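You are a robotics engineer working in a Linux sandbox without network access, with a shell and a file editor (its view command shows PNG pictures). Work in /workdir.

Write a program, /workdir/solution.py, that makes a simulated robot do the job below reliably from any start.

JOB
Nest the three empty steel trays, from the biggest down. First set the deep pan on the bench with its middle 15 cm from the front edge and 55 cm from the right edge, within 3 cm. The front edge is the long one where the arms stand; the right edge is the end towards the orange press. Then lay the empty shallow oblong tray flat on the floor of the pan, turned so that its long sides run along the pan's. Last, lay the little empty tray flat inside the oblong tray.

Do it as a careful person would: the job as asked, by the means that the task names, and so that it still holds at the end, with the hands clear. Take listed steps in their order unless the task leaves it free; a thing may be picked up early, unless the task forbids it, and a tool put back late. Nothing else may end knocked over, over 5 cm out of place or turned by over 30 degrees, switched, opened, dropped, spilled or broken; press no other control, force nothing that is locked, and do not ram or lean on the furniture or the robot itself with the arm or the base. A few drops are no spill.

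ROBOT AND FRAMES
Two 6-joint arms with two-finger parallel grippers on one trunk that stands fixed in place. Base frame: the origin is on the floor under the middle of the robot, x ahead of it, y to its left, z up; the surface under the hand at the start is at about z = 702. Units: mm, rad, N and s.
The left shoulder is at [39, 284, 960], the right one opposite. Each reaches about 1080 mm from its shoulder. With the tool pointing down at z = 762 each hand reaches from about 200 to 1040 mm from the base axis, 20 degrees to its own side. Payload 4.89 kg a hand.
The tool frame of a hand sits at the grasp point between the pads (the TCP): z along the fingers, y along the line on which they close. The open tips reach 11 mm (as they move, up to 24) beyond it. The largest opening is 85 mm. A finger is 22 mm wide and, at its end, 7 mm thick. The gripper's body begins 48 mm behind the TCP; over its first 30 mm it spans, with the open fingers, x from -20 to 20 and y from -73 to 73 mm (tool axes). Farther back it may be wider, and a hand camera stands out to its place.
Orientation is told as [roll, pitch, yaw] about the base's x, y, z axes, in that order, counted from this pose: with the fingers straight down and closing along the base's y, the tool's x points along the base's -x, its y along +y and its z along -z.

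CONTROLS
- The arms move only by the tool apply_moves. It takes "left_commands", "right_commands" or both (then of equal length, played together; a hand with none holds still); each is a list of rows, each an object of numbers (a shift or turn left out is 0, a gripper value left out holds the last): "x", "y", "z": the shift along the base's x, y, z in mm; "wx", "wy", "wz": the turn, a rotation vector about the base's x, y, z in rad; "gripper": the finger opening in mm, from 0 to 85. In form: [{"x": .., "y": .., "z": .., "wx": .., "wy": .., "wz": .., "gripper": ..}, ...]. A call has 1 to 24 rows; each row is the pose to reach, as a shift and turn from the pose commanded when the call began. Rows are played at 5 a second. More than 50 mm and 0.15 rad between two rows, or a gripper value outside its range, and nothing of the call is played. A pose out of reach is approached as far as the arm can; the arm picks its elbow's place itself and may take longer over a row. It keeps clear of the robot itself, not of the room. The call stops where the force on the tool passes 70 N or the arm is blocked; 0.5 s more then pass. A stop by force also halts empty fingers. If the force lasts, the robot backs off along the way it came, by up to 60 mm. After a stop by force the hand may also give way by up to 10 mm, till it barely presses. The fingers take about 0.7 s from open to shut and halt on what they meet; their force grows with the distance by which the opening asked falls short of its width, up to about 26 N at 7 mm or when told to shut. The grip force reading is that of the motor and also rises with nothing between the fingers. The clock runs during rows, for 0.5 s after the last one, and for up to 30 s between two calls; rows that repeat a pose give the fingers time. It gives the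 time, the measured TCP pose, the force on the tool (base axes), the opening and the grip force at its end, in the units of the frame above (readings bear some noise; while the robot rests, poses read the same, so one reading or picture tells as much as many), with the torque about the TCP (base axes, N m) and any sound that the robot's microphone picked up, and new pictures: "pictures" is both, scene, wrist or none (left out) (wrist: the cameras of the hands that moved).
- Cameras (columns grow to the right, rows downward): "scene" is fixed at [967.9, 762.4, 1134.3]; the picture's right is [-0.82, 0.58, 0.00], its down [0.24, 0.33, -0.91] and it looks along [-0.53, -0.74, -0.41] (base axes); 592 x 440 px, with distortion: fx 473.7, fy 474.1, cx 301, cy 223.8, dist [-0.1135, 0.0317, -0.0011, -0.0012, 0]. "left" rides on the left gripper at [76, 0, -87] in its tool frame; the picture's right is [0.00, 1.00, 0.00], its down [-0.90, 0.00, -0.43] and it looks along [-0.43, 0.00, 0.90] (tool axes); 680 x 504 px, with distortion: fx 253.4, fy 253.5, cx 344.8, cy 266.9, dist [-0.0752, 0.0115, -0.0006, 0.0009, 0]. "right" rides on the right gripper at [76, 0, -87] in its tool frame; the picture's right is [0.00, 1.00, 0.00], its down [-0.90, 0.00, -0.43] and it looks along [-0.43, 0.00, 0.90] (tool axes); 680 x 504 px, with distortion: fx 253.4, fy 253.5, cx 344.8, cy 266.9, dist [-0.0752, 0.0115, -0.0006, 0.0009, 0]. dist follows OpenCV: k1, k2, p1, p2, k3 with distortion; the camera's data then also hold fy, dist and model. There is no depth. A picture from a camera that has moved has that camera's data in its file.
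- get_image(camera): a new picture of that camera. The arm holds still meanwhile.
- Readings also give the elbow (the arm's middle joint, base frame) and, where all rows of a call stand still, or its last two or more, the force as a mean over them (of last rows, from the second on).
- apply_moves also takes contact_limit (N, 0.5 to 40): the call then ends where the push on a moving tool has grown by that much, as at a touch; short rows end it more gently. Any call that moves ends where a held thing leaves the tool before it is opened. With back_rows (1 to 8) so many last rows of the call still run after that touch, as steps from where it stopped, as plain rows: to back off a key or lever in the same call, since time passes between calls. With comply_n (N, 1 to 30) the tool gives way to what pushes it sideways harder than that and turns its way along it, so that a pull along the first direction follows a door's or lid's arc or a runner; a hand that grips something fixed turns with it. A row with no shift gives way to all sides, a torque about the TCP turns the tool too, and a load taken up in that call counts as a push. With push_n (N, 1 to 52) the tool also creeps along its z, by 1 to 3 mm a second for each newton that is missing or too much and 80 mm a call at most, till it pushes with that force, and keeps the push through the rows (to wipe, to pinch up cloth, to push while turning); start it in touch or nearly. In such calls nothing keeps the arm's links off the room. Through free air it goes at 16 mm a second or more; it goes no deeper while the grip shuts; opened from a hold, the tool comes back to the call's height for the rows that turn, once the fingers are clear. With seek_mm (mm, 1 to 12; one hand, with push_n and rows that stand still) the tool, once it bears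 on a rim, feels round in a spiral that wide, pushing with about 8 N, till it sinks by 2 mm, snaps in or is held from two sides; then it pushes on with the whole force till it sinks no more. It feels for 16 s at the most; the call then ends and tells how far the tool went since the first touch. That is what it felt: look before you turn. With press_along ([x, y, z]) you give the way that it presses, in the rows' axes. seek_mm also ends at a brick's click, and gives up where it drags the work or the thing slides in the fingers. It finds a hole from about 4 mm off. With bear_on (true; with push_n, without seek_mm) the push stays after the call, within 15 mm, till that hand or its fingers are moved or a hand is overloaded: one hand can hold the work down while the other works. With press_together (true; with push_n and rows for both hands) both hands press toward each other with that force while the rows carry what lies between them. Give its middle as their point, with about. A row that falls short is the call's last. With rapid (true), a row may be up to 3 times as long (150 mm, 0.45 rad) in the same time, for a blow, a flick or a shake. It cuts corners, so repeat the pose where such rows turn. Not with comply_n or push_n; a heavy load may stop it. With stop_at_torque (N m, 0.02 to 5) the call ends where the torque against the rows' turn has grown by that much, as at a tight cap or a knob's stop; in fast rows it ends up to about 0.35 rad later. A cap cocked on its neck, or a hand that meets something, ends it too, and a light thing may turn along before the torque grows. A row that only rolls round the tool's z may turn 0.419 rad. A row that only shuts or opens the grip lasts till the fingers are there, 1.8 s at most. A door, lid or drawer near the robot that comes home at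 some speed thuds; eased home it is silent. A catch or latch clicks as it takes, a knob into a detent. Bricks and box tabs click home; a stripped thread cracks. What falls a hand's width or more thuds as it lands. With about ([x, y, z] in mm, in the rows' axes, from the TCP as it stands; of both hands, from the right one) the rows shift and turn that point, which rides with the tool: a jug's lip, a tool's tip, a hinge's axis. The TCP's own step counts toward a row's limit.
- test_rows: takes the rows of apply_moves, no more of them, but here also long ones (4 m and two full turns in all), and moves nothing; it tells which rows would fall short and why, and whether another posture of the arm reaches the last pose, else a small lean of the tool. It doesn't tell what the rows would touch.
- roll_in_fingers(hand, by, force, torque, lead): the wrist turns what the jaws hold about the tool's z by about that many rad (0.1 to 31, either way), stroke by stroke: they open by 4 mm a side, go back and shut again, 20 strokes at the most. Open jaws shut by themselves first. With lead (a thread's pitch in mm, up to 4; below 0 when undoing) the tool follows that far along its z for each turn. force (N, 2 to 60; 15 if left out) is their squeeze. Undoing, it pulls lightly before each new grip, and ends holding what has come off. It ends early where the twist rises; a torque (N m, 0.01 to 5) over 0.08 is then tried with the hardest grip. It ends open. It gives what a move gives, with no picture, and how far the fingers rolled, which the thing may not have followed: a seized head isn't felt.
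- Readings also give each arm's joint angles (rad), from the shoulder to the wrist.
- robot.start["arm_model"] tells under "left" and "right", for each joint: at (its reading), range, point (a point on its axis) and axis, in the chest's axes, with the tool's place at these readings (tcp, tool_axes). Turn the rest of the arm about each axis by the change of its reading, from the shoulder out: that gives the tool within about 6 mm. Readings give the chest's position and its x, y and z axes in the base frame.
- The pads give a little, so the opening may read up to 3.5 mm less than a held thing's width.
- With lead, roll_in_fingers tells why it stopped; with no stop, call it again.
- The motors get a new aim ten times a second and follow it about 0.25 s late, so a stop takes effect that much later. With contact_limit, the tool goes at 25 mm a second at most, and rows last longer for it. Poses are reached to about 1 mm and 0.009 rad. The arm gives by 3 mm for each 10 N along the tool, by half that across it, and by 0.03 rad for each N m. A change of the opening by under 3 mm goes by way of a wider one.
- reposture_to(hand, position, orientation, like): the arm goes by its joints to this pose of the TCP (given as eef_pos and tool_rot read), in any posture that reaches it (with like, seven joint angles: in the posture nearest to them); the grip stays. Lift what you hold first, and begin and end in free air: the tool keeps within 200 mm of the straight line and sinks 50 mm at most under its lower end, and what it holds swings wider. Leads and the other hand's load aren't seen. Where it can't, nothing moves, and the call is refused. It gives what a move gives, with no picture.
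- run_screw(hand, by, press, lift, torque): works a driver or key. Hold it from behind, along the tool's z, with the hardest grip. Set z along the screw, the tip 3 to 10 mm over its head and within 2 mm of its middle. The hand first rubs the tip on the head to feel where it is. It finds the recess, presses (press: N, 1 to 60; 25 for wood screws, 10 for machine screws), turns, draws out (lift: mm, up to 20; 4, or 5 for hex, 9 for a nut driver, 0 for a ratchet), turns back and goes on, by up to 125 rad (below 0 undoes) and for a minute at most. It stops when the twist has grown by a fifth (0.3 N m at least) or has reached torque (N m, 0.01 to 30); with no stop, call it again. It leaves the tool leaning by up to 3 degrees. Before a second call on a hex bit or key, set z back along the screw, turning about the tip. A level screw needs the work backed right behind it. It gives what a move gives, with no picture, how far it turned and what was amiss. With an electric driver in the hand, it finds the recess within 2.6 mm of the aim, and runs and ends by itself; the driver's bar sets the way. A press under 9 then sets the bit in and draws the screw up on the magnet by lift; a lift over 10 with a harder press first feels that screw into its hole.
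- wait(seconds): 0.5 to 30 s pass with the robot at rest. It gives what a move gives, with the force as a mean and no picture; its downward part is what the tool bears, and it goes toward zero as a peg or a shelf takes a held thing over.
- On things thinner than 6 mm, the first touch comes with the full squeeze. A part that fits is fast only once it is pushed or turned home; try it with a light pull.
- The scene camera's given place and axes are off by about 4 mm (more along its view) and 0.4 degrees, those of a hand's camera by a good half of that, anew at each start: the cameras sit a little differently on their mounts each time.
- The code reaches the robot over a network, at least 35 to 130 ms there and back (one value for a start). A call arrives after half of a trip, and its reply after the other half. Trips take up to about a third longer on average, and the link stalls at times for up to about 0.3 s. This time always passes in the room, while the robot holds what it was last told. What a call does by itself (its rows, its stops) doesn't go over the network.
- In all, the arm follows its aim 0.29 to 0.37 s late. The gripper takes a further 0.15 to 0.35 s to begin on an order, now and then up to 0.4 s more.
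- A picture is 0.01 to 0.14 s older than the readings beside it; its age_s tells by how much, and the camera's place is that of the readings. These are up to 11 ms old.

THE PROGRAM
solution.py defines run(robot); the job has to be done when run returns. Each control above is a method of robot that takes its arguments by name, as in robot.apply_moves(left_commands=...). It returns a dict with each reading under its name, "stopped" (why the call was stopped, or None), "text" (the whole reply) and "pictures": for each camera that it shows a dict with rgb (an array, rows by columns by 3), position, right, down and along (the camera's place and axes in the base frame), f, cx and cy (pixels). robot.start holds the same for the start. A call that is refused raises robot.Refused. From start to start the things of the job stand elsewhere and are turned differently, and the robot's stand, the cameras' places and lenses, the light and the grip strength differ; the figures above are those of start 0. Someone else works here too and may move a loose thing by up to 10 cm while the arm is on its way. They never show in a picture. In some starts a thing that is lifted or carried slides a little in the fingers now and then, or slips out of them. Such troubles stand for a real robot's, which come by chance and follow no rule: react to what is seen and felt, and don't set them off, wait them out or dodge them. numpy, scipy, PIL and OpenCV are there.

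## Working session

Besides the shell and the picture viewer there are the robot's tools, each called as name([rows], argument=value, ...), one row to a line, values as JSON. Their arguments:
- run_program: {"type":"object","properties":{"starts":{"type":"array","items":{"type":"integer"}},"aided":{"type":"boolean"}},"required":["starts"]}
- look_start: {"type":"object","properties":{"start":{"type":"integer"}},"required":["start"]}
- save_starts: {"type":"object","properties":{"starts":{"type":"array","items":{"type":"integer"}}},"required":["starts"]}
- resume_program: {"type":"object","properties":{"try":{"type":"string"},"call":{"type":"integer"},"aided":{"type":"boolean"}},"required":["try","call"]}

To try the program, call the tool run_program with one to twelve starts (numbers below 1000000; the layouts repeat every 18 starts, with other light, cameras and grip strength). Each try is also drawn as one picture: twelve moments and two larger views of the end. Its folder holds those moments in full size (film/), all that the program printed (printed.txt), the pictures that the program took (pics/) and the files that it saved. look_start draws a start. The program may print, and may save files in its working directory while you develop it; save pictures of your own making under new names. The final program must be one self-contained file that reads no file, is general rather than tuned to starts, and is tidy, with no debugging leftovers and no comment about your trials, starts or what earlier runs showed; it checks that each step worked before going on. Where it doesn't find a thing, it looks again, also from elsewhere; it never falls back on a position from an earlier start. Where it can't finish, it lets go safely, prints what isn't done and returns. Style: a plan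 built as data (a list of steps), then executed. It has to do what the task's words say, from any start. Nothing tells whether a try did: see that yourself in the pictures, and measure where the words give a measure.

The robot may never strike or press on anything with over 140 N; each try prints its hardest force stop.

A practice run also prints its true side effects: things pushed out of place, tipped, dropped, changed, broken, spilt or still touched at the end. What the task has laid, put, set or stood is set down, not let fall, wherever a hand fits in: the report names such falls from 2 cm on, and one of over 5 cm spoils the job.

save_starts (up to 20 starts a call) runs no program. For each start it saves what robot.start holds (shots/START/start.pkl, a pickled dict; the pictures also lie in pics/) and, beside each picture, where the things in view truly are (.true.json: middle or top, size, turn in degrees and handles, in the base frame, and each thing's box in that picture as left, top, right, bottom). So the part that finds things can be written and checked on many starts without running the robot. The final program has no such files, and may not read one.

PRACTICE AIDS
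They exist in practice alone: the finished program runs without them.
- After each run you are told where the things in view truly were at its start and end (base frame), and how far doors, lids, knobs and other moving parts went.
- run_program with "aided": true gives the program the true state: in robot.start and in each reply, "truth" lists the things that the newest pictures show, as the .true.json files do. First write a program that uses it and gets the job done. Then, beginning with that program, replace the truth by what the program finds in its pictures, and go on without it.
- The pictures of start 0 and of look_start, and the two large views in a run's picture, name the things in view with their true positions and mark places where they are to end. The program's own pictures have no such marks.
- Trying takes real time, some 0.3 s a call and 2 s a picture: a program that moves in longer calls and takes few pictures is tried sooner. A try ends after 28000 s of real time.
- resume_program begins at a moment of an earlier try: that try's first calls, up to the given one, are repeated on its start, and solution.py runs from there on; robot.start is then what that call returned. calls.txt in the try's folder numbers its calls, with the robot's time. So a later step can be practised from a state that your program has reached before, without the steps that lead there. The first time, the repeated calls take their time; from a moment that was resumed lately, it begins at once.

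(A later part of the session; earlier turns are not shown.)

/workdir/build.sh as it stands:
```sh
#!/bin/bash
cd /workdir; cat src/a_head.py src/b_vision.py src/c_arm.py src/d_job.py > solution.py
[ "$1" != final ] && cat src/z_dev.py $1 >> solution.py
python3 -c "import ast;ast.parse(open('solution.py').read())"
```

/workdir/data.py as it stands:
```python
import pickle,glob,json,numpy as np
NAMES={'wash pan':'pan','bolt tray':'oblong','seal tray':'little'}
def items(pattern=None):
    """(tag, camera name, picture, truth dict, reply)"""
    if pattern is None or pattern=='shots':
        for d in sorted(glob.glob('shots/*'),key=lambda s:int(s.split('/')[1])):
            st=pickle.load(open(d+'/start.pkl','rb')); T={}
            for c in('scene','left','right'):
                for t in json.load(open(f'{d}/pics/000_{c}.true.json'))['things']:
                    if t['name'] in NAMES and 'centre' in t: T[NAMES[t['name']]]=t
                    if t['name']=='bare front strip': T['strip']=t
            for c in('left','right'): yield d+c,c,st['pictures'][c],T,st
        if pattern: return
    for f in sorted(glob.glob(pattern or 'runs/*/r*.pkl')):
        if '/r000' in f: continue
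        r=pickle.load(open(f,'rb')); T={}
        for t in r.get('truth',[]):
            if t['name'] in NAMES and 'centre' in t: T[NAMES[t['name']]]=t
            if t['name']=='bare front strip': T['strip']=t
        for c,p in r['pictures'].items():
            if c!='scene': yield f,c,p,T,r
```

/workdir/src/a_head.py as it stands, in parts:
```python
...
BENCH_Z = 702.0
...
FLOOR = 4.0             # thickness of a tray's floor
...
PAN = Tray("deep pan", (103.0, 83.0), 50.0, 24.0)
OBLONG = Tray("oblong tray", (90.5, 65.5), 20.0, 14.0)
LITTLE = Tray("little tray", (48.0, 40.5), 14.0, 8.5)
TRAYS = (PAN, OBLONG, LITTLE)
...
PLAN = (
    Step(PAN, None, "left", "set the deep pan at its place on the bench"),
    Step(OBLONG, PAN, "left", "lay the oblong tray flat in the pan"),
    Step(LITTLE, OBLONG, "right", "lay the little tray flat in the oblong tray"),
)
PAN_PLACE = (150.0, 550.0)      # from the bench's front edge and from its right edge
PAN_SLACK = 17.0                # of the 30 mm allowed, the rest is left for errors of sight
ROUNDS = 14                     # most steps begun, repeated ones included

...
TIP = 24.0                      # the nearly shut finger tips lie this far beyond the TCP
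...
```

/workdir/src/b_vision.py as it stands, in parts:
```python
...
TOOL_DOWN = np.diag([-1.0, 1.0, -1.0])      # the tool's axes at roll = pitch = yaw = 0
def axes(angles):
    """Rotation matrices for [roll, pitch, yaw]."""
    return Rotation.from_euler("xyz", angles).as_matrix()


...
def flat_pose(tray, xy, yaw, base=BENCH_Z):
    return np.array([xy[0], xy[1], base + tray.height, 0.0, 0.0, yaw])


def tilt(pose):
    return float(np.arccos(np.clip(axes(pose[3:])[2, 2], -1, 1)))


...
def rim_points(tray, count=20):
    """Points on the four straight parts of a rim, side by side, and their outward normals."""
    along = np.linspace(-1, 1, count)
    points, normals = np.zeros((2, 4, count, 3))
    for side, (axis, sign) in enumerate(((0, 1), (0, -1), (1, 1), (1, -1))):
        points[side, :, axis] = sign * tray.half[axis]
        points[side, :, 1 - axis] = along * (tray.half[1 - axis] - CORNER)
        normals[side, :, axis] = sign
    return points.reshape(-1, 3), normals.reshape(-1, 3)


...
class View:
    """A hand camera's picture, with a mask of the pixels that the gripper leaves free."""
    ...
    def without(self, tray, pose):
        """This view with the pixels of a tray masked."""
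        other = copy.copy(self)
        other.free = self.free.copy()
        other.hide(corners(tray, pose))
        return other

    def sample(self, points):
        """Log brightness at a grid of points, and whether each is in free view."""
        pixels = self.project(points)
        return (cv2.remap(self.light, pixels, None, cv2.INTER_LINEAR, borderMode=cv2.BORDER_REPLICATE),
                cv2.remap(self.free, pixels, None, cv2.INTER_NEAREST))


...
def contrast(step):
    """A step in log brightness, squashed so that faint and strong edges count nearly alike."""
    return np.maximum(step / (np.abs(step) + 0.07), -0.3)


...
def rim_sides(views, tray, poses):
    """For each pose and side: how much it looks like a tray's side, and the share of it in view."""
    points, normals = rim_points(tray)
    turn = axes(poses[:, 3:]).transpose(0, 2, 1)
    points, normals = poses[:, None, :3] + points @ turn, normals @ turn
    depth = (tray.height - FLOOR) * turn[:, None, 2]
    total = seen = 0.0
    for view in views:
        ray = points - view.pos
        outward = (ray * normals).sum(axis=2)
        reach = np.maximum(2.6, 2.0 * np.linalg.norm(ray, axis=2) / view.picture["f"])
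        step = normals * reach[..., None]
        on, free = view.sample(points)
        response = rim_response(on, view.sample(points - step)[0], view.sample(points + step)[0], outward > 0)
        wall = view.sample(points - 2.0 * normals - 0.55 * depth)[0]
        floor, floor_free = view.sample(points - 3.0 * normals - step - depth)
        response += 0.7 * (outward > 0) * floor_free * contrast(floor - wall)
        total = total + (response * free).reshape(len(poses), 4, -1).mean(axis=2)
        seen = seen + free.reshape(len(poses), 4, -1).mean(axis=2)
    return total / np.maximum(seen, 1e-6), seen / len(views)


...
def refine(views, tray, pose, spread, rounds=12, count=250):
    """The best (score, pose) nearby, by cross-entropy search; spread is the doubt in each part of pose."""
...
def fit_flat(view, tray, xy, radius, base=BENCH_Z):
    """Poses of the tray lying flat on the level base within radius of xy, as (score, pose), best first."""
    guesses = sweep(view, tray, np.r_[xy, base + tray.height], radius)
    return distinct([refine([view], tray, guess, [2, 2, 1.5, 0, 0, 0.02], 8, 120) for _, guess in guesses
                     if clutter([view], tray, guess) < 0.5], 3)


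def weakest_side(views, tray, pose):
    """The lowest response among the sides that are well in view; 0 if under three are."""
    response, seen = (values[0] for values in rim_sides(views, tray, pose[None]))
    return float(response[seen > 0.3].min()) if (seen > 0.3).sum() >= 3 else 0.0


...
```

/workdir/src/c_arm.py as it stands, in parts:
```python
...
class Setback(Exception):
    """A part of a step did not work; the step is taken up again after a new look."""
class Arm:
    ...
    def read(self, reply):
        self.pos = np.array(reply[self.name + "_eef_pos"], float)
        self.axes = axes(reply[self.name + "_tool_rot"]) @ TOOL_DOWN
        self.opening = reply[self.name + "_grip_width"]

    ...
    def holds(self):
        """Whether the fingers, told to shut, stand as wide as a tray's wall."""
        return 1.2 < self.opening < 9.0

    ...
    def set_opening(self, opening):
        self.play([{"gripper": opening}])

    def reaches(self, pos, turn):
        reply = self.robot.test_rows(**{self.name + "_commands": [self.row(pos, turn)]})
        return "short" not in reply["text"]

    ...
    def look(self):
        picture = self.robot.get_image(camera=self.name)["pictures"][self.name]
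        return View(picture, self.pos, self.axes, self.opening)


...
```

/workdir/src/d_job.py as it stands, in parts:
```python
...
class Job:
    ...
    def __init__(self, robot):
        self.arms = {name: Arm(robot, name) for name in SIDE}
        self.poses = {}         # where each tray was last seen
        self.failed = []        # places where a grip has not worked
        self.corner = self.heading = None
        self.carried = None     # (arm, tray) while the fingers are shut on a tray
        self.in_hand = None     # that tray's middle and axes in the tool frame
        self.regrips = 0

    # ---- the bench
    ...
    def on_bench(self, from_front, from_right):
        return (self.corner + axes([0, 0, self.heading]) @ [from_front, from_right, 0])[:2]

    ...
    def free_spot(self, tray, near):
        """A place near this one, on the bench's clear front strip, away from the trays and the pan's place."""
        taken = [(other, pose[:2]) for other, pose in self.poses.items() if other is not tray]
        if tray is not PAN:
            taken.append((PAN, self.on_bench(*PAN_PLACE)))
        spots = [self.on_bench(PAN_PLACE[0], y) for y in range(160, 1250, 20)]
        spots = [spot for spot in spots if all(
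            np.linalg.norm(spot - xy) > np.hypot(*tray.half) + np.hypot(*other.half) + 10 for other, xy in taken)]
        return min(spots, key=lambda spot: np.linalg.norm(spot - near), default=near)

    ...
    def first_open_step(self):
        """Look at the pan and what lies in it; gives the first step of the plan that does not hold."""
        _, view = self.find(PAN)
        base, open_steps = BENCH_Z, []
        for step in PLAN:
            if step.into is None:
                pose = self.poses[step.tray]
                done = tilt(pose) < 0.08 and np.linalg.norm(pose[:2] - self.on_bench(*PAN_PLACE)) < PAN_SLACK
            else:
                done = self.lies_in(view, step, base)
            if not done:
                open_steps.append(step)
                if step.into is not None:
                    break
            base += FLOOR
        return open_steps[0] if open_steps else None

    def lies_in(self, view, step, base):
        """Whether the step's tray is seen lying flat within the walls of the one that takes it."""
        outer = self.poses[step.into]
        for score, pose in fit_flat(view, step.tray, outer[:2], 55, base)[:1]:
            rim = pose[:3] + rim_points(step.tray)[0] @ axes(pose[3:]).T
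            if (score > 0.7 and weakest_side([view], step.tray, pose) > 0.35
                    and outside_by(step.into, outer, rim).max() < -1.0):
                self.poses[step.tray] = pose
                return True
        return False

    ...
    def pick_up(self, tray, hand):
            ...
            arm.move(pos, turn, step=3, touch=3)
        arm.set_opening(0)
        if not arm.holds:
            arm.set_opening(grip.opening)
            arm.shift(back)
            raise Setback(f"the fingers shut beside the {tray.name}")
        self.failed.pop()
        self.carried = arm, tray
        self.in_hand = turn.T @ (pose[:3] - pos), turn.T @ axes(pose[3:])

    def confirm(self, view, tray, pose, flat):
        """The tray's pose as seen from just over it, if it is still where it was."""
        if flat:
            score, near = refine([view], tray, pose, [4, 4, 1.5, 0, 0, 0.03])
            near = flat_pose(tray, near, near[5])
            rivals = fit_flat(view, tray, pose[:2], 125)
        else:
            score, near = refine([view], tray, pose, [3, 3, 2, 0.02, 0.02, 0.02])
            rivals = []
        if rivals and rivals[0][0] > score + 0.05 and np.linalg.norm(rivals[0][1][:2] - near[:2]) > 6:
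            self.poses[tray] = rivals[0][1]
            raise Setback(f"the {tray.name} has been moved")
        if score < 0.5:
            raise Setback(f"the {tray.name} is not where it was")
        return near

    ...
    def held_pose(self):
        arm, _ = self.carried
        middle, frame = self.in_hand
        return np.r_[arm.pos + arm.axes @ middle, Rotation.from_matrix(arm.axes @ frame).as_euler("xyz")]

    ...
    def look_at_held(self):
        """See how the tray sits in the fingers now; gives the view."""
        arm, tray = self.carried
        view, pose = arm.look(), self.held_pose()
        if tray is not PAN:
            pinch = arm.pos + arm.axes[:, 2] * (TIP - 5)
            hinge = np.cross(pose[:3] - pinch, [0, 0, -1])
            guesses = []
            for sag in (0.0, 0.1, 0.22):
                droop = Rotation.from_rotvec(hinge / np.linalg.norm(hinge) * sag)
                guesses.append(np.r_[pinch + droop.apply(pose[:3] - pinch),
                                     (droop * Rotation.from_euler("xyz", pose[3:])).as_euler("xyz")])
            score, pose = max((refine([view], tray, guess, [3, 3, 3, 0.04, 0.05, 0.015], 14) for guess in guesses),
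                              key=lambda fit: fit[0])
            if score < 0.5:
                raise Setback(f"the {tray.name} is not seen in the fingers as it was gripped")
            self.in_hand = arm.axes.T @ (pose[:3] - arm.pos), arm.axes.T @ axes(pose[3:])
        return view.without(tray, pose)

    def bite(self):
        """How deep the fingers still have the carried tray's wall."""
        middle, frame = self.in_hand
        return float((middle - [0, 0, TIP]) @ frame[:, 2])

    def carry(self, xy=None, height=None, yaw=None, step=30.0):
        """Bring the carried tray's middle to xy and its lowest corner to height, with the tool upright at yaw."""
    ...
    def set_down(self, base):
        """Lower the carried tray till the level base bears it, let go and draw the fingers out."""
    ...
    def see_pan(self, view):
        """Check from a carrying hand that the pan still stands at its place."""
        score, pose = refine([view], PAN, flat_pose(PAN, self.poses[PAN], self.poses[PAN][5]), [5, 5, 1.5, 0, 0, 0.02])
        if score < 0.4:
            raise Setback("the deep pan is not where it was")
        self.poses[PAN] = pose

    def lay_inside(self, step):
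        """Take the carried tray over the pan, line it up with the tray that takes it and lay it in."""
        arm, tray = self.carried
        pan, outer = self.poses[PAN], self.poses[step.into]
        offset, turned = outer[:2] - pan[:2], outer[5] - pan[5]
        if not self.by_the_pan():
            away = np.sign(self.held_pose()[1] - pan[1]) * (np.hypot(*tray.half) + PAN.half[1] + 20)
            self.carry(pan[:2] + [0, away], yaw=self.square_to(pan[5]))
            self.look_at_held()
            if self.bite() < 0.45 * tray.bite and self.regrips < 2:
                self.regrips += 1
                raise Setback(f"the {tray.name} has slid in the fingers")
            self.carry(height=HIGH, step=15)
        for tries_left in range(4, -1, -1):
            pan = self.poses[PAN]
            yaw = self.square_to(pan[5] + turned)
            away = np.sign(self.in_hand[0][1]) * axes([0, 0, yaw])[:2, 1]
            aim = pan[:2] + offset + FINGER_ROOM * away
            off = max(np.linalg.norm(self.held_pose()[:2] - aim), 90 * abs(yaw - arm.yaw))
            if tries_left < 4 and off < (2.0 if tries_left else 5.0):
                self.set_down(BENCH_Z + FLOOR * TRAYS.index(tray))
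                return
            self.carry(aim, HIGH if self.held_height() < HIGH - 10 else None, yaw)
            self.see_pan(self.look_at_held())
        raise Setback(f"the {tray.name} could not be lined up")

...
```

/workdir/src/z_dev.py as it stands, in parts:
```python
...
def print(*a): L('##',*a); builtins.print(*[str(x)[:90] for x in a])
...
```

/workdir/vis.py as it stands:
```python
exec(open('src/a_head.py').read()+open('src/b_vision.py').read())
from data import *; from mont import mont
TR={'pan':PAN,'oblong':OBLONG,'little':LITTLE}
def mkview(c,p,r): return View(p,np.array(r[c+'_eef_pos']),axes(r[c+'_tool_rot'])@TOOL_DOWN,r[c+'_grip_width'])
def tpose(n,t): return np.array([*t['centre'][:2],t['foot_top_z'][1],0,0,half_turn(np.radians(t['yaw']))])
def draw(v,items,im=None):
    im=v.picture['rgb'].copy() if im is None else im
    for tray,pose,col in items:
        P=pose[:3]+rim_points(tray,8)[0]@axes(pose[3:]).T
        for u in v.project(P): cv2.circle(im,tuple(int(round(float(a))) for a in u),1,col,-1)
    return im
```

View /workdir/m.png

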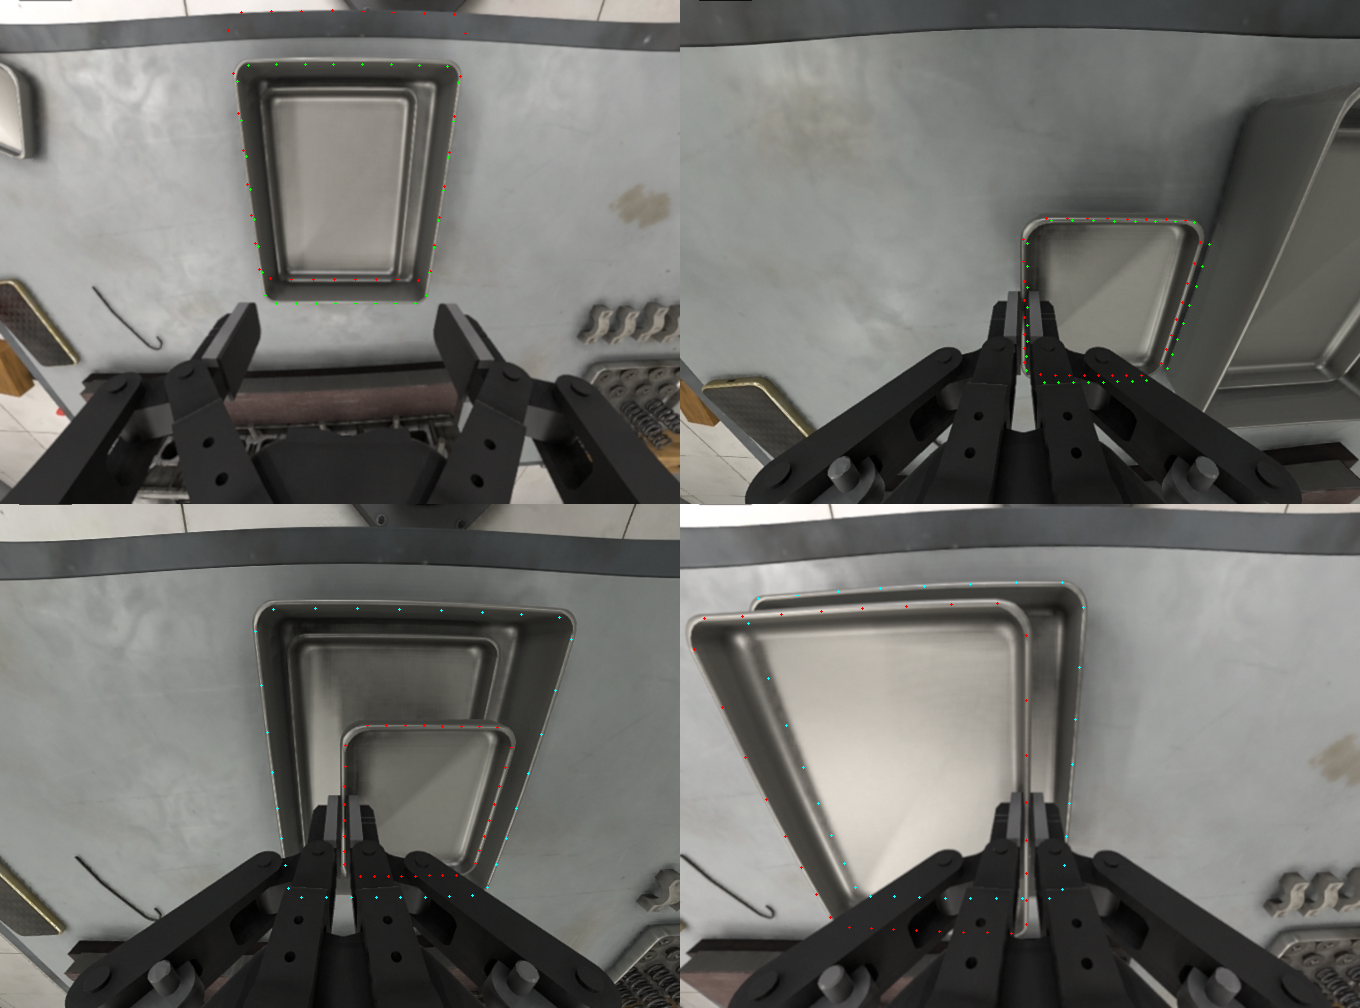

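```bash
cd /workdir && export OMP_NUM_THREADS=1 OPENBLAS_NUM_THREADS=1 && cat > u2.py <<'E'
from vis import *
import vis,sys
FW=float(sys.argv[1]); CORN=int(sys.argv[2])
src=open('src/b_vision.py').read().replace("0.7 * (outward > 0)",f"{FW} * (outward > 0)")
if CORN:
    src=src.replace("    return points.reshape(-1, 3), normals.reshape(-1, 3)","""    for side, (axis, sign) in enumerate(((0, 1), (0, -1), (1, 1), (1, -1))):
        for end,s in ((0,-1),(-1,1)):
            normals[side,end,axis]=sign*0.707; normals[side,end,1-axis]=s*0.707
            points[side,end,axis]=sign*(tray.half[axis]-0.293*CORN); points[side,end,1-axis]=s*(tray.half[1-axis]-0.293*CORN)
    return points.reshape(-1, 3), normals.reshape(-1, 3)""")
vis.CORN=CORN
exec(src,vis.__dict__)
n=0
for f,c,p,T,r in items('runs/*/r*.pkl'):
    if 'pan' not in T or T['pan']['tilt']>0 or T['pan']['foot_top_z'][0]>703: continue
    t=tpose('pan',T['pan']); pos=np.array(r[c+'_eef_pos'])
    if np.linalg.norm(pos[:2]-t[:2])>120 or r[c+'_grip_width']<15: continue
    v=vis.View(p,pos,axes(r[c+'_tool_rot'])@TOOL_DOWN,r[c+'_grip_width'])
    fits=vis.fit_flat(v,PAN,t[:2],130)
    good=[x for x in fits if np.linalg.norm(x[1][:2]-t[:2])<10]; bad=[x for x in fits if np.linalg.norm(x[1][:2]-t[:2])>=10]
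    inside=sum(np.linalg.norm(np.array(T[k]['centre'][:2])-t[:2])<40 for k in('oblong','little') if k in T)
    print(f[5:20],c[0],int(pos[2]),inside,'%.2f'%good[0][0] if good else None,np.round(good[0][1][:3]-t[:3],1) if good else '','w%.2f'%vis.weakest_side([v],PAN,good[0][1]) if good else '','| %.2f w%.2f'%(bad[0][0],vis.weakest_side([v],PAN,bad[0][1])) if bad else '', '<<<' if not good or (bad and bad[0][0]>good[0][0]-0.04) else '')
E
python3 u2.py 0 0 > a.txt & python3 u2.py 0 10 > b.txt; wait; paste a.txt <(cut -c22- b.txt)
```

```text
002_start0/r001 l 860 0 0.64 [ 0.6  0.8 -1.6] w0.48 | 0.53 w0.38 	 0 0.63 [ 0.7  0.9 -1.7] w0.48 | 0.50 w0.36 
002_start0/r002 l 792 0 0.61 [ 1.1  0.7 -1.9] w0.51 | 0.47 w0.02 	 0 0.61 [ 1.5  1.  -1.8] w0.52 | 0.46 w0.04 
002_start0/r003 l 747 0 0.54 [ 1.1  1.  -1.8] w0.74 | 0.49 w0.53 	 0 0.54 [ 1.4  1.  -1.8] w0.74 | 0.48 w0.00 
003_start1/r002 l 1019 0 0.61 [ 1.1  2.7 -0.3] w0.51 | 0.45 w0.01 	9 0 0.60 [ 1.2  2.7 -0.4] w0.49 | 0.46 w0.02 
003_start1/r003 l 879 0 0.64 [ 1.5  2.4 -1.7] w0.53 | 0.49 w0.18 	 0 0.62 [ 1.6  2.4 -1.7] w0.51 | 0.48 w0.13 
003_start1/r004 l 797 0 0.55 [ 1.2  3.1 -2.7] w0.52 | 0.41 w0.17 	 0 0.53 [ 1.2  3.2 -2.6] w0.50 | 0.41 w0.18 
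003_start1/r005 l 746 0 0.46 [ 1.6  3.4 -2.3] w0.50 | 0.41 w0.04 	 0 0.46 [ 0.2  3.3 -2.4] w0.49 | 0.39 w0.12 
003_start1/r010 l 890 0 0.64 [ 1.   2.6 -1.9] w0.49 | 0.53 w0.37 	 0 0.63 [ 0.9  2.7 -1.9] w0.49 | 0.52 w0.38 
003_start1/r017 l 948 1 0.68 [ 0.8  3.  -1.3] w0.47 | 0.53 w0.39 	 1 0.66 [ 0.8  3.  -1.3] w0.47 | 0.54 w0.41 
003_start1/r018 l 879 1 0.64 [ 1.2  2.4 -1.9] w0.50 | 0.56 w0.43 	 1 0.63 [ 1.2  2.4 -1.9] w0.49 | 0.55 w0.42 
003_start1/r019 l 770 1 0.51 [ 1.2  3.8 -2.5] w0.54 | 0.46 w0.54 	 1 0.50 [ 1.2  3.8 -2.5] w0.54 | 0.45 w0.51 
003_start1/r020 l 770 1 0.51 [ 1.4  3.6 -2.3] w0.54 | 0.46 w0.55 	 1 0.50 [ 1.4  3.7 -2.3] w0.55 | 0.45 w0.51 
003_start1/r022 l 951 1 0.67 [ 0.9  2.8 -1.3] w0.47 | 0.53 w0.06 	 1 0.66 [ 1.1  2.8 -1.5] w0.47 | 0.53 w0.41 
003_start1/r023 l 880 1 0.66 [ 1.2  2.4 -2. ] w0.51 | 0.56 w0.43 	 1 0.65 [ 1.2  2.4 -2. ] w0.50 | 0.55 w0.42 
003_start1/r024 l 775 1 0.52 [ 1.3  3.8 -2.4] w0.55 | 0.47 w0.54 	 1 0.50 [ 1.3  3.8 -2.4] w0.55 | 0.46 w0.50 
003_start1/r025 l 775 1 0.51 [ 1.4  3.6 -2.4] w0.55 | 0.47 w0.54 	 1 0.50 [ 1.4  3.4 -2.3] w0.55 | 0.46 w0.51 
003_start1/r027 l 947 1 0.67 [ 1.   3.  -1.8] w0.47 | 0.53 w0.39 	 1 0.66 [ 1.   3.  -1.9] w0.47 | 0.53 w0.41 
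003_start1/r035 r 891 2 0.70 [-1.2 -1.2 -0.3] w0.55 | 0.58 w0.47 	 2 0.68 [-1.2 -1.2 -0.3] w0.54 | 0.56 w0.48 
003_start2/r003 l 881 0 0.65 [-0.1 -1.  -3. ] w0.50 | 0.52 w-0.04 	 0 0.64 [-0. -1. -3.] w0.50 | 0.52 w-0.03 
003_start2/r004 l 794 0 0.55 [-2.4  0.7 -4.1] w0.54 | 0.37 w0.14 	 0 0.54 [-2.5  0.7 -4.1] w0.53 | 0.37 w0.04 
003_start2/r005 l 743 0 0.42 [ 1.6  7.9 -0.9] w0.41 | 0.43 w0.42 <<<	 0 0.41 [ 1.6  7.9 -0.9] w0.38 | 0.43 w0.00 <<<
003_start2/r010 l 889 0 0.68 [ 0.5  0.1 -3.7] w0.56 | 0.53 w0.35 	 0 0.68 [ 0.8  0.3 -4. ] w0.54 | 0.51 w0.28 
003_start2/r018 l 891 1 0.67 [ 0.5 -0.7 -2.8] w0.58 | 0.53 w0.36 	 1 0.67 [ 0.6 -0.7 -3. ] w0.56 | 0.53 w0.08 
003_start2/r025 r 952 2 0.64 [ 2.  -1.3  1.1] w0.42 | 0.49 w0.15 	 2 0.63 [ 2.1 -1.2  1. ] w0.42 | 0.49 w0.15 
003_start2/r026 r 880 2 0.63 [ 1.8 -0.2  0.7] w0.43 | 0.53 w0.42 	 2 0.63 [ 2.  -0.1  0.4] w0.43 | 0.54 w0.41 
003_start2/r027 r 769 2 0.53 [ 1.1 -0.9 -0.9] w0.66 | 0.47 w0.57 	 2 0.53 [ 1.  -0.9 -0.9] w0.67 | 0.46 w0.59 
003_start2/r028 r 737 2 0.47 [ 1.1 -0.7 -0.9] w0.56 | 0.46 w0.52 <<<	 2 0.47 [ 1.1 -0.7 -0.9] w0.53 | 0.45 w0.48 <<<
003_start2/r033 r 886 2 0.65 [ 2.  -0.5  0.6] w0.48 | 0.54 w0.35 	 2 0.65 [ 2.2 -0.5  0.5] w0.48 | 0.54 w0.33 
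003_start3/r003 l 878 0 0.71 [ 0.4 -2.1  0. ] w0.49 | 0.45 w0.03 	 0 0.70 [ 0.4 -2.1  0.1] w0.49 | 0.44 w0.03 
003_start3/r004 l 797 0 0.59 [-0.6 -1.4 -0.5] w0.47 | 0.49 w0.46 	 0 0.58 [-0.5 -1.4 -0.5] w0.47 | 0.47 w0.45 
003_start3/r005 l 796 0 0.64 [-0.4 -1.3 -0.2] w0.48 | 0.55 w0.48 	 0 0.64 [-0.1 -1.2  0.4] w0.50 | 0.51 w0.47 
003_start3/r006 l 745 0 0.51 [-0.4 -1.   0.4] w0.68 | 0.46 w0.06 	 0 0.51 [-0.3 -0.9  0.5] w0.71 | 0.45 w0.00 
003_start3/r011 l 888 0 0.69 [ 0.1 -2.   0.7] w0.53 | 0.57 w0.48 	 0 0.68 [ 0.1 -2.   0.8] w0.53 | 0.55 w0.45 
003_start3/r019 l 890 1 0.69 [-0.  -2.   0.6] w0.51 | 0.56 w0.06 	 1 0.68 [ 0.  -2.1  0.6] w0.51 | 0.56 w0.06 
003_start3/r027 r 890 2 0.72 [-2.5 -2.3  0.6] w0.57 | 0.57 w0.50 	 2 0.71 [-2.4 -2.4  0.7] w0.57 | 0.56 w0.08 
003_start4/r002 l 1019 0 0.71 [-2.8 -0.1  3.1] w0.47 | 0.49 w0.16 	9 0 0.71 [-2.7 -0.1  2.6] w0.49 | 0.49 w0.16 
003_start4/r003 l 879 0 0.64 [-3.2 -0.9  2.2] w0.50 | 0.43 w0.09 	 0 0.62 [-3.2 -0.9  2.1] w0.48 | 0.44 w0.12 
003_start4/r005 l 796 0 0.61 [-3.1 -0.9  1.9] w0.53 | 0.51 w0.52 	 0 0.62 [-2.9 -0.7  2.1] w0.53 | 0.50 w0.51 
003_start4/r006 l 745 0 0.42 [-2.4 -6.7 -0.7] w0.47 | 0.44 w0.03 <<<	 0 0.42 [-2.6 -5.8 -0.9] w0.46 | 0.44 w0.03 <<<
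003_start4/r011 l 890 0 0.68 [-2.8 -0.6  2.2] w0.50 | 0.52 w0.44 	 0 0.66 [-2.9 -0.6  2.3] w0.50 | 0.52 w0.40 
003_start4/r019 l 890 1 0.66 [-2.9 -1.   2.3] w0.46 | 0.58 w0.10 	 1 0.65 [-2.9 -1.1  2.3] w0.46 | 0.57 w0.09 
003_start4/r027 r 889 2 0.66 [-4.  -0.7  0.7] w0.46 | 0.53 w0.39 	 2 0.65 [-4.  -0.8  0.7] w0.46 | 0.53 w0.37 
006_start5/r004 l 886 0 0.60 [-3.6  1.7 -0.1] w0.47 | 0.47 w0.14 	 0 0.60 [-3.5  1.6 -0.1] w0.47 | 0.48 w0.17 
006_start5/r005 l 886 0 0.61 [-3.4  1.5  0.2] w0.50 | 0.46 w0.14 	 0 0.61 [-3.4  1.5  0.1] w0.50 | 0.48 w0.16 
006_start5/r006 l 795 0 0.55 [-3.8  1.8 -0.8] w0.53  	 0 0.55 [-3.8  1.8 -0.9] w0.53  
006_start5/r007 l 887 0 0.61 [-3.1  1.4  0.4] w0.42 | 0.53 w0.34 	 0 0.61 [-3.   1.5  0.4] w0.42 | 0.53 w0.36 
006_start5/r013 l 885 1 0.62 [-3.3  1.9 -0. ] w0.49 | 0.52 w0.38 	 1 0.61 [-3.3  2.  -0.1] w0.49 | 0.52 w0.35 
006_start5/r014 l 888 1 0.61 [-3.1  1.5  0.2] w0.40 | 0.47 w0.32 	 1 0.61 [-3.   1.7 -0.4] w0.41 | 0.46 w0.33 
006_start5/r015 l 886 1 0.63 [-3.   2.1  0.1] w0.46 | 0.53 w0.44 	 1 0.62 [-2.9  2.1  0.1] w0.46 | 0.53 w0.40 
006_start5/r016 l 898 1 0.65 [-3.1  2.7  0.2] w0.48 | 0.53 w0.35 	 1 0.63 [-3.1  2.8  0.2] w0.47 | 0.52 w0.35 
006_start5/r017 l 898 1 0.63 [-2.9  1.4  1. ] w0.46 | 0.53 w0.42 	 1 0.62 [-2.8  1.3  1. ] w0.46 | 0.53 w0.43 
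006_start5/r020 l 882 1 0.61 [-3.1  1.8  0.2] w0.41 | 0.46 w0.16 	 1 0.60 [-3.   1.9  0.1] w0.41 | 0.45 w0.07 
006_start5/r023 l 886 1 0.60 [-3.1  1.7  0.4] w0.41 | 0.52 w0.33 	 1 0.59 [-3.   1.7  0.4] w0.40 | 0.51 w0.28 
006_start5/r024 l 886 1 0.62 [-3.   1.7  0.2] w0.40 | 0.46 w0.34 	 1 0.61 [-2.9  2.  -0.3] w0.41 | 0.46 w0.29 
006_start5/r025 l 886 1 0.62 [-3.2  1.7  0.2] w0.41 | 0.52 w0.41 	 1 0.61 [-3.2  1.7  0.2] w0.41 | 0.51 w0.36 
006_start5/r026 l 897 1 0.64 [-3.1  2.6 -0.3] w0.47 | 0.49 w0.17 	 1 0.63 [-3.1  2.6 -0.3] w0.47 | 0.47 w0.16 
006_start5/r027 l 896 1 0.62 [-3.   1.3  0.7] w0.38 | 0.52 w0.45 	 1 0.62 [-2.9  1.4  0.6] w0.38 | 0.52 w0.45 
006_start5/r031 l 885 1 0.61 [-3.   2.1  0.1] w0.43 | 0.51 w0.38 	 1 0.60 [-2.9  2.1  0. ] w0.42 | 0.50 w0.32 
006_start5/r034 l 889 1 0.63 [-2.8  1.7  0.6] w0.50 | 0.46 w0.07 	 1 0.62 [-2.5  1.9  0.3] w0.50 | 0.47 w0.06 
006_start5/r038 l 887 1 0.60 [-2.8  1.4  0.3] w0.41 | 0.52 w0.36 	 1 0.59 [-2.8  1.4  0.3] w0.41 | 0.51 w0.30 
006_start5/r039 l 889 1 0.62 [-3.3  1.5  0.3] w0.43 | 0.48 w0.09 	 1 0.62 [-3.   1.6  0.1] w0.43 | 0.48 w0.08 
006_start5/r040 l 886 1 0.62 [-3.3  1.7  0.3] w0.46 | 0.52 w0.40 	 1 0.61 [-3.2  1.7  0.2] w0.46 | 0.51 w0.35 
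006_start5/r041 l 897 1 0.66 [-2.9  2.8 -0.1] w0.47 | 0.53 w0.34 	 1 0.65 [-2.9  2.8 -0.2] w0.47 | 0.47 w0.14 
006_start5/r042 l 896 1 0.61 [-2.8  0.8  1.4] w0.40 | 0.53 w0.46 	 1 0.61 [-2.7  0.8  1.4] w0.40 | 0.53 w0.47 
006_start5/r048 l 887 2 0.61 [-2.6  1.5  0.8] w0.45 | 0.46 w0.17 	 2 0.61 [-2.6  1.5  0.8] w0.45 | 0.46 w0.07 
```

```bash
cd /workdir && python3 - <<'E'
import re
def sub(f,a,b):
    s=open(f).read(); assert s.count(a)==1,(f,a,s.count(a)); open(f,'w').write(s.replace(a,b))
A,B,C,D=['src/'+n for n in('a_head.py','b_vision.py','c_arm.py','d_job.py')]
sub(A,'20.0, 14.0)','20.0, 15.5)'); sub(A,'14.0, 8.5)','14.0, 9.5)'); sub(A,'ROUNDS = 14 ','ROUNDS = 20 ')
sub(B,'''        wall = view.sample(points - 2.0 * normals - 0.55 * depth)[0]
        floor, floor_free = view.sample(points - 3.0 * normals - step - depth)
        response += 0.7 * (outward > 0) * floor_free * contrast(floor - wall)
''','''        if tray is PAN:         # what lies in the pan hides its floor, so its rim alone counts
            response *= 1.7
        else:
            wall = view.sample(points - 2.0 * normals - 0.55 * depth)[0]
            floor, floor_free = view.sample(points - 3.0 * normals - step - depth)
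            response += 0.7 * (outward > 0) * floor_free * contrast(floor - wall)
''')
sub(B,'''def weakest_side(views, tray, pose):
    """The lowest response among the sides that are well in view; 0 if under three are."""
    response, seen = (values[0] for values in rim_sides(views, tray, pose[None]))
    return float(response[seen > 0.3].min()) if (seen > 0.3).sum() >= 3 else 0.0''','''def weakest_side(views, tray, pose, needed=3):
    """The lowest response among the sides that are well in view; 0 if fewer than needed are."""
    response, seen = (values[0] for values in rim_sides(views, tray, pose[None]))
    return float(response[seen > 0.3].min()) if (seen > 0.3).sum() >= needed else 0.0''')
sub(C,'return "short" not in reply["text"]','return "every row is in reach" in reply["text"]')
sub(C,'1.2 < self.opening < 9.0','0.8 < self.opening < 9.0')
sub(D,'''        base, open_steps = BENCH_Z, []
        for step in PLAN:
            if step.into is None:
                pose = self.poses[step.tray]
                done = tilt(pose) < 0.08 and np.linalg.norm(pose[:2] - self.on_bench(*PAN_PLACE)) < PAN_SLACK
            else:
                done = self.lies_in(view, step, base)
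            if not done:
                open_steps.append(step)
                if step.into is not None:
                    break
            base += FLOOR
        return open_steps[0] if open_steps else None

    def lies_in(self, view, step, base):''','''        not_nested = next((step for step in PLAN[1:] if not self.lies_in(view, step)), None)
        pan = self.poses[PAN]
        placed = tilt(pan) < 0.08 and np.linalg.norm(pan[:2] - self.on_bench(*PAN_PLACE)) < PAN_SLACK
        return not_nested if placed else PLAN[0]

    def lies_in(self, view, step):''')
sub(D,'outer[:2], 55, base)[:1]','outer[:2], 55, seat(step.tray))[:1]')
sub(D,'self.set_down(BENCH_Z + FLOOR * TRAYS.index(tray))','self.set_down(seat(tray))')
sub(A,'''def tilt(pose):''','''def seat(tray):
    """The level on which a tray stands in the finished nest."""
    return BENCH_Z + FLOOR * TRAYS.index(tray)


def tilt(pose):''')
sub(D,'''        self.in_hand = turn.T @ (pose[:3] - pos), turn.T @ axes(pose[3:])
''','''        self.in_hand = turn.T @ (pose[:3] - pos), turn.T @ axes(pose[3:])
        if tray is not PAN:
            self.look_at_held()
        self.first_depth = self.in_hand[0][2]
''')
sub(D,'''        self.regrips = 0
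''','''        self.first_depth = 0.0  # how far beyond the TCP that middle lay before the lift
        self.regrips = 0
''')
sub(D,'''    def bite(self):
        """How deep the fingers still have the carried tray's wall."""
        middle, frame = self.in_hand
        return float((middle - [0, 0, TIP]) @ frame[:, 2])

''','')
sub(D,'if self.bite() < 0.45 * tray.bite and self.regrips < 2:','if self.in_hand[0][2] - self.first_depth > 0.6 * tray.bite and self.regrips < 2:')
sub(D,'''            self.carried = None
            raise Setback(f"the {tray.name} slipped''','''            self.carried = None
            arm.set_opening(9)
            raise Setback(f"the {tray.name} slipped''')
sub(D,'near[:2]) > 6:','near[:2]) > 12:')
sub(D,'''        if score < 0.4:
            raise Setback("the deep pan is not where it was")''','''        if weakest_side([view], PAN, pose, 2) < 0.4:
            raise Setback("the deep pan is not where it was")''')
sub(D,'score, pose = refine([view], PAN, flat_pose','_, pose = refine([view], PAN, flat_pose')
s=open(D).read()
a=s.index('        view, pose = arm.look(), self.held_pose()\n'); b=s.index('        return view.without(tray, pose)')
body=s[a:b].split('\n')
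assert body[1].strip()=='if tray is not PAN:'
s=s[:a]+'\n'.join([body[0]]+[l[4:] for l in body[2:]])+s[b:]
open(D,'w').write(s)
E
./build.sh
export OMP_NUM_THREADS=1 OPENBLAS_NUM_THREADS=1
cat > u3.py <<'E'
from vis import *
# see_pan on the stored in-hand pictures, true and with the pan's expected pose shifted
R=np.radians
for n,tray,hp in((11,OBLONG,[590.8,-182.1,787.8]),(12,OBLONG,[590.5,-178.5,788.5]),(46,LITTLE,[592.6,-171.2,778.2]),(47,LITTLE,[596.5,-175,778.8])):
    f,c,p,T,r=next(items(f'runs/006_start5/r{n:03d}*.pkl')); v=mkview(c,p,r).without(tray,np.r_[hp,0,0,R(-.8)])
    t=tpose('pan',T['pan'])
    out=[]
    for d in([0,0],[6,0],[0,-6],[15,0],[-15,0],[0,15],[0,-15],[30,0],[-30,0],[0,30],[0,-30],[-55,0]):
        s,q=refine([v],PAN,t+np.r_[d,0,0,0,0],[5,5,1.5,0,0,0.02]); out.append(f"{d}:{np.round(q[:2]-t[:2]).astype(int)} w{weakest_side([v],PAN,q,2):.2f}")
    print(n,np.round(rim_sides([v],PAN,t[None])[1],2),' '.join(out))
E
python3 u3.py
```

```text
11 [[0.   0.6  0.65 0.  ]] [0, 0]:[-3  2] w0.97 [6, 0]:[-3  2] w0.98 [0, -6]:[-3  2] w0.97 [15, 0]:[-3  2] w0.99 [-15, 0]:[-3  2] w0.97 [0, 15]:[-3  2] w0.97 [0, -15]:[-3  2] w0.99 [30, 0]:[27  1] w0.00 [-30, 0]:[-32   3] w0.83 [0, 30]:[-4 24] w0.20 [0, -30]:[ -3 -20] w0.00 [-55, 0]:[-60   3] w0.00
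12 [[0.  0.6 0.6 0. ]] [0, 0]:[-3  2] w1.03 [6, 0]:[-3  2] w1.03 [0, -6]:[-3  2] w1.03 [15, 0]:[-3  2] w1.03 [-15, 0]:[-3  2] w1.00 [0, 15]:[-3  2] w1.03 [0, -15]:[-4 -8] w0.56 [30, 0]:[24  2] w0.00 [-30, 0]:[-33   3] w0.79 [0, 30]:[-3 24] w0.20 [0, -30]:[ -3 -19] w0.00 [-55, 0]:[-50   3] w0.00
46 [[0.   1.   0.95 0.7 ]] [0, 0]:[ 1 -2] w1.22 [6, 0]:[ 1 -2] w1.22 [0, -6]:[ 1 -2] w1.22 [15, 0]:[15 -2] w0.96 [-15, 0]:[-14  -2] w0.67 [0, 15]:[ 2 16] w0.04 [0, -15]:[ 1 -2] w1.22 [30, 0]:[15 -2] w0.96 [-30, 0]:[-31  -2] w0.73 [0, 30]:[ 1 28] w0.05 [0, -30]:[  1 -35] w0.09 [-55, 0]:[-46  -1] w0.99
47 [[0.   1.   1.   0.75]] [0, 0]:[ 1 -2] w1.14 [6, 0]:[ 1 -2] w1.14 [0, -6]:[ 1 -2] w1.14 [15, 0]:[16 -2] w1.01 [-15, 0]:[-13  -2] w0.76 [0, 15]:[ 2 15] w0.03 [0, -15]:[ 1 -2] w1.14 [30, 0]:[27 -2] w0.29 [-30, 0]:[-30  -2] w0.85 [0, 30]:[ 2 26] w0.03 [0, -30]:[  1 -28] w0.11 [-55, 0]:[-49  -1] w0.92Traceback (most recent call last):
  File "<stdin>", line 47, in <module>
  File "<stdin>", line 3, in sub
AssertionError: ('src/a_head.py', 'def tilt(pose):', 0)
```

```bash
cd /workdir && cat > ed.py <<'E'
def sub(f,a,b):
    s=open(f).read(); assert s.count(a)==1,(f,a,s.count(a)); open(f,'w').write(s.replace(a,b))
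A,B,C,D=['src/'+n for n in('a_head.py','b_vision.py','c_arm.py','d_job.py')]
E
python3 - <<'E'
from ed import *
sub(B,'''def tilt(pose):''','''def seat(tray):
    """The level on which a tray stands in the finished nest."""
    return BENCH_Z + FLOOR * TRAYS.index(tray)


def tilt(pose):''')
sub(D,'''        self.in_hand = turn.T @ (pose[:3] - pos), turn.T @ axes(pose[3:])
''','''        self.in_hand = turn.T @ (pose[:3] - pos), turn.T @ axes(pose[3:])
        if tray is not PAN:
            self.look_at_held()
        self.first_depth = self.in_hand[0][2]
''')
sub(D,'''        self.regrips = 0
''','''        self.first_depth = 0.0  # how far beyond the TCP that middle lay before the lift
        self.regrips = 0
''')
sub(D,'''    def bite(self):
        """How deep the fingers still have the carried tray's wall."""
        middle, frame = self.in_hand
        return float((middle - [0, 0, TIP]) @ frame[:, 2])

''','')
sub(D,'if self.bite() < 0.45 * tray.bite and self.regrips < 2:','if self.in_hand[0][2] - self.first_depth > 0.6 * tray.bite and self.regrips < 2:')
sub(D,'''            self.carried = None
            raise Setback(f"the {tray.name} slipped''','''            self.carried = None
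            arm.set_opening(9)
            raise Setback(f"the {tray.name} slipped''')
sub(D,'near[:2]) > 6:','near[:2]) > 12:')
sub(D,'''        score, pose = refine([view], PAN, flat_pose(PAN, self.poses[PAN], self.poses[PAN][5]), [5, 5, 1.5, 0, 0, 0.02])
        if score < 0.4:
''','''        before = self.poses[PAN]
        _, pose = refine([view], PAN, flat_pose(PAN, before, before[5]), [4, 4, 1.5, 0, 0, 0.02])
        if weakest_side([view], PAN, pose, 2) < 0.4 or np.linalg.norm(pose[:2] - before[:2]) > 12:
''')
s=open(D).read()
a=s.index('        view, pose = arm.look(), self.held_pose()\n'); b=s.index('        return view.without(tray, pose)')
body=s[a:b].split('\n')
assert body[1].strip()=='if tray is not PAN:'
s=s[:a]+'\n'.join([body[0]]+[l[4:] for l in body[2:]])+s[b:]
open(D,'w').write(s)
E
./build.sh; grep -n "def look_at_held" -A22 solution.py; grep -n "def first_open_step" -A22 solution.py
cat > summ.py <<'E'
import sys,re,glob,numpy as np
# one-screen digest of dev logs
for d in sys.argv[1:]:
    t=open(d+'/log.txt').read(); L=t.split('\n')
    print('==',d,re.findall(r' (\d+ t[\d.]+) ',t)[-1])
    last={}
    for l in L:
        m=re.search(r'TRUE (\w+ \w+) (.*)',l)
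        if m: last[m[1]]=m[2]
        if l.startswith('##') and 'Step' not in l or 'Traceback' in l or 'Error' in l or 'fit_askew' in l or ('test ' in l and 'every row' not in l): print('  ',l.strip()[:170])
    print('  ',last)
    def col(pat): return [float(x) for x in re.findall(pat,t)]
    for n in('deep pan','oblong tray','little tray'):
        print('  ',n[:6],'loc',col(r'fit_flat locate %s ([\d.]+)'%n),'w',col(r'weakest_side locate %s (-?[\d.]+)'%n),'conf',col(r'refine confirm %s ([\d.]+)'%n),'in w',col(r'weakest_side lies_in %s (-?[\d.]+)'%n),'see',col(r'weakest_side see_pan %s (-?[\d.]+)'%n))
E
```

```text
770:    def look_at_held(self):
771-        """See how the tray sits in the fingers now; gives the view."""
772-        arm, tray = self.carried
773-        view, pose = arm.look(), self.held_pose()
774-        pinch = arm.pos + arm.axes[:, 2] * (TIP - 5)
775-        hinge = np.cross(pose[:3] - pinch, [0, 0, -1])
776-        guesses = []
777-        for sag in (0.0, 0.1, 0.22):
778-            droop = Rotation.from_rotvec(hinge / np.linalg.norm(hinge) * sag)
779-            guesses.append(np.r_[pinch + droop.apply(pose[:3] - pinch),
780-                                 (droop * Rotation.from_euler("xyz", pose[3:])).as_euler("xyz")])
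781-        score, pose = max((refine([view], tray, guess, [3, 3, 3, 0.04, 0.05, 0.015], 14) for guess in guesses),
782-                          key=lambda fit: fit[0])
783-        if score < 0.5:
784-            raise Setback(f"the {tray.name} is not seen in the fingers as it was gripped")
785-        self.in_hand = arm.axes.T @ (pose[:3] - arm.pos), arm.axes.T @ axes(pose[3:])
786-        return view.without(tray, pose)
787-
788-    def carry(self, xy=None, height=None, yaw=None, step=30.0):
789-        """Bring the carried tray's middle to xy and its lowest corner to height, with the tool upright at yaw."""
790-        arm, _ = self.carried
791-        middle = self.held_pose()[:3]
792-        rise = 0.0 if height is None else height - self.held_height()
675:    def first_open_step(self):
676-        """Look at the pan and what lies in it; gives the first step of the plan that does not hold."""
677-        _, view = self.find(PAN)
678-        not_nested = next((step for step in PLAN[1:] if not self.lies_in(view, step)), None)
679-        pan = self.poses[PAN]
680-        placed = tilt(pan) < 0.08 and np.linalg.norm(pan[:2] - self.on_bench(*PAN_PLACE)) < PAN_SLACK
681-        return not_nested if placed else PLAN[0]
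682-
683-    def lies_in(self, view, step):
684-        """Whether the step's tray is seen lying flat within the walls of the one that takes it."""
685-        outer = self.poses[step.into]
686-        for score, pose in fit_flat(view, step.tray, outer[:2], 55, seat(step.tray))[:1]:
687-            rim = pose[:3] + rim_points(step.tray)[0] @ axes(pose[3:]).T
688-            if (score > 0.7 and weakest_side([view], step.tray, pose) > 0.35
689-                    and outside_by(step.into, outer, rim).max() < -1.0):
690-                self.poses[step.tray] = pose
691-                return True
692-        return False
693-
694-    # ---- lifting
695-
696-    def pick_up(self, tray, hand):
697-        """Pinch a wall of the tray, which has just been seen, and check that the fingers hold it."""
```

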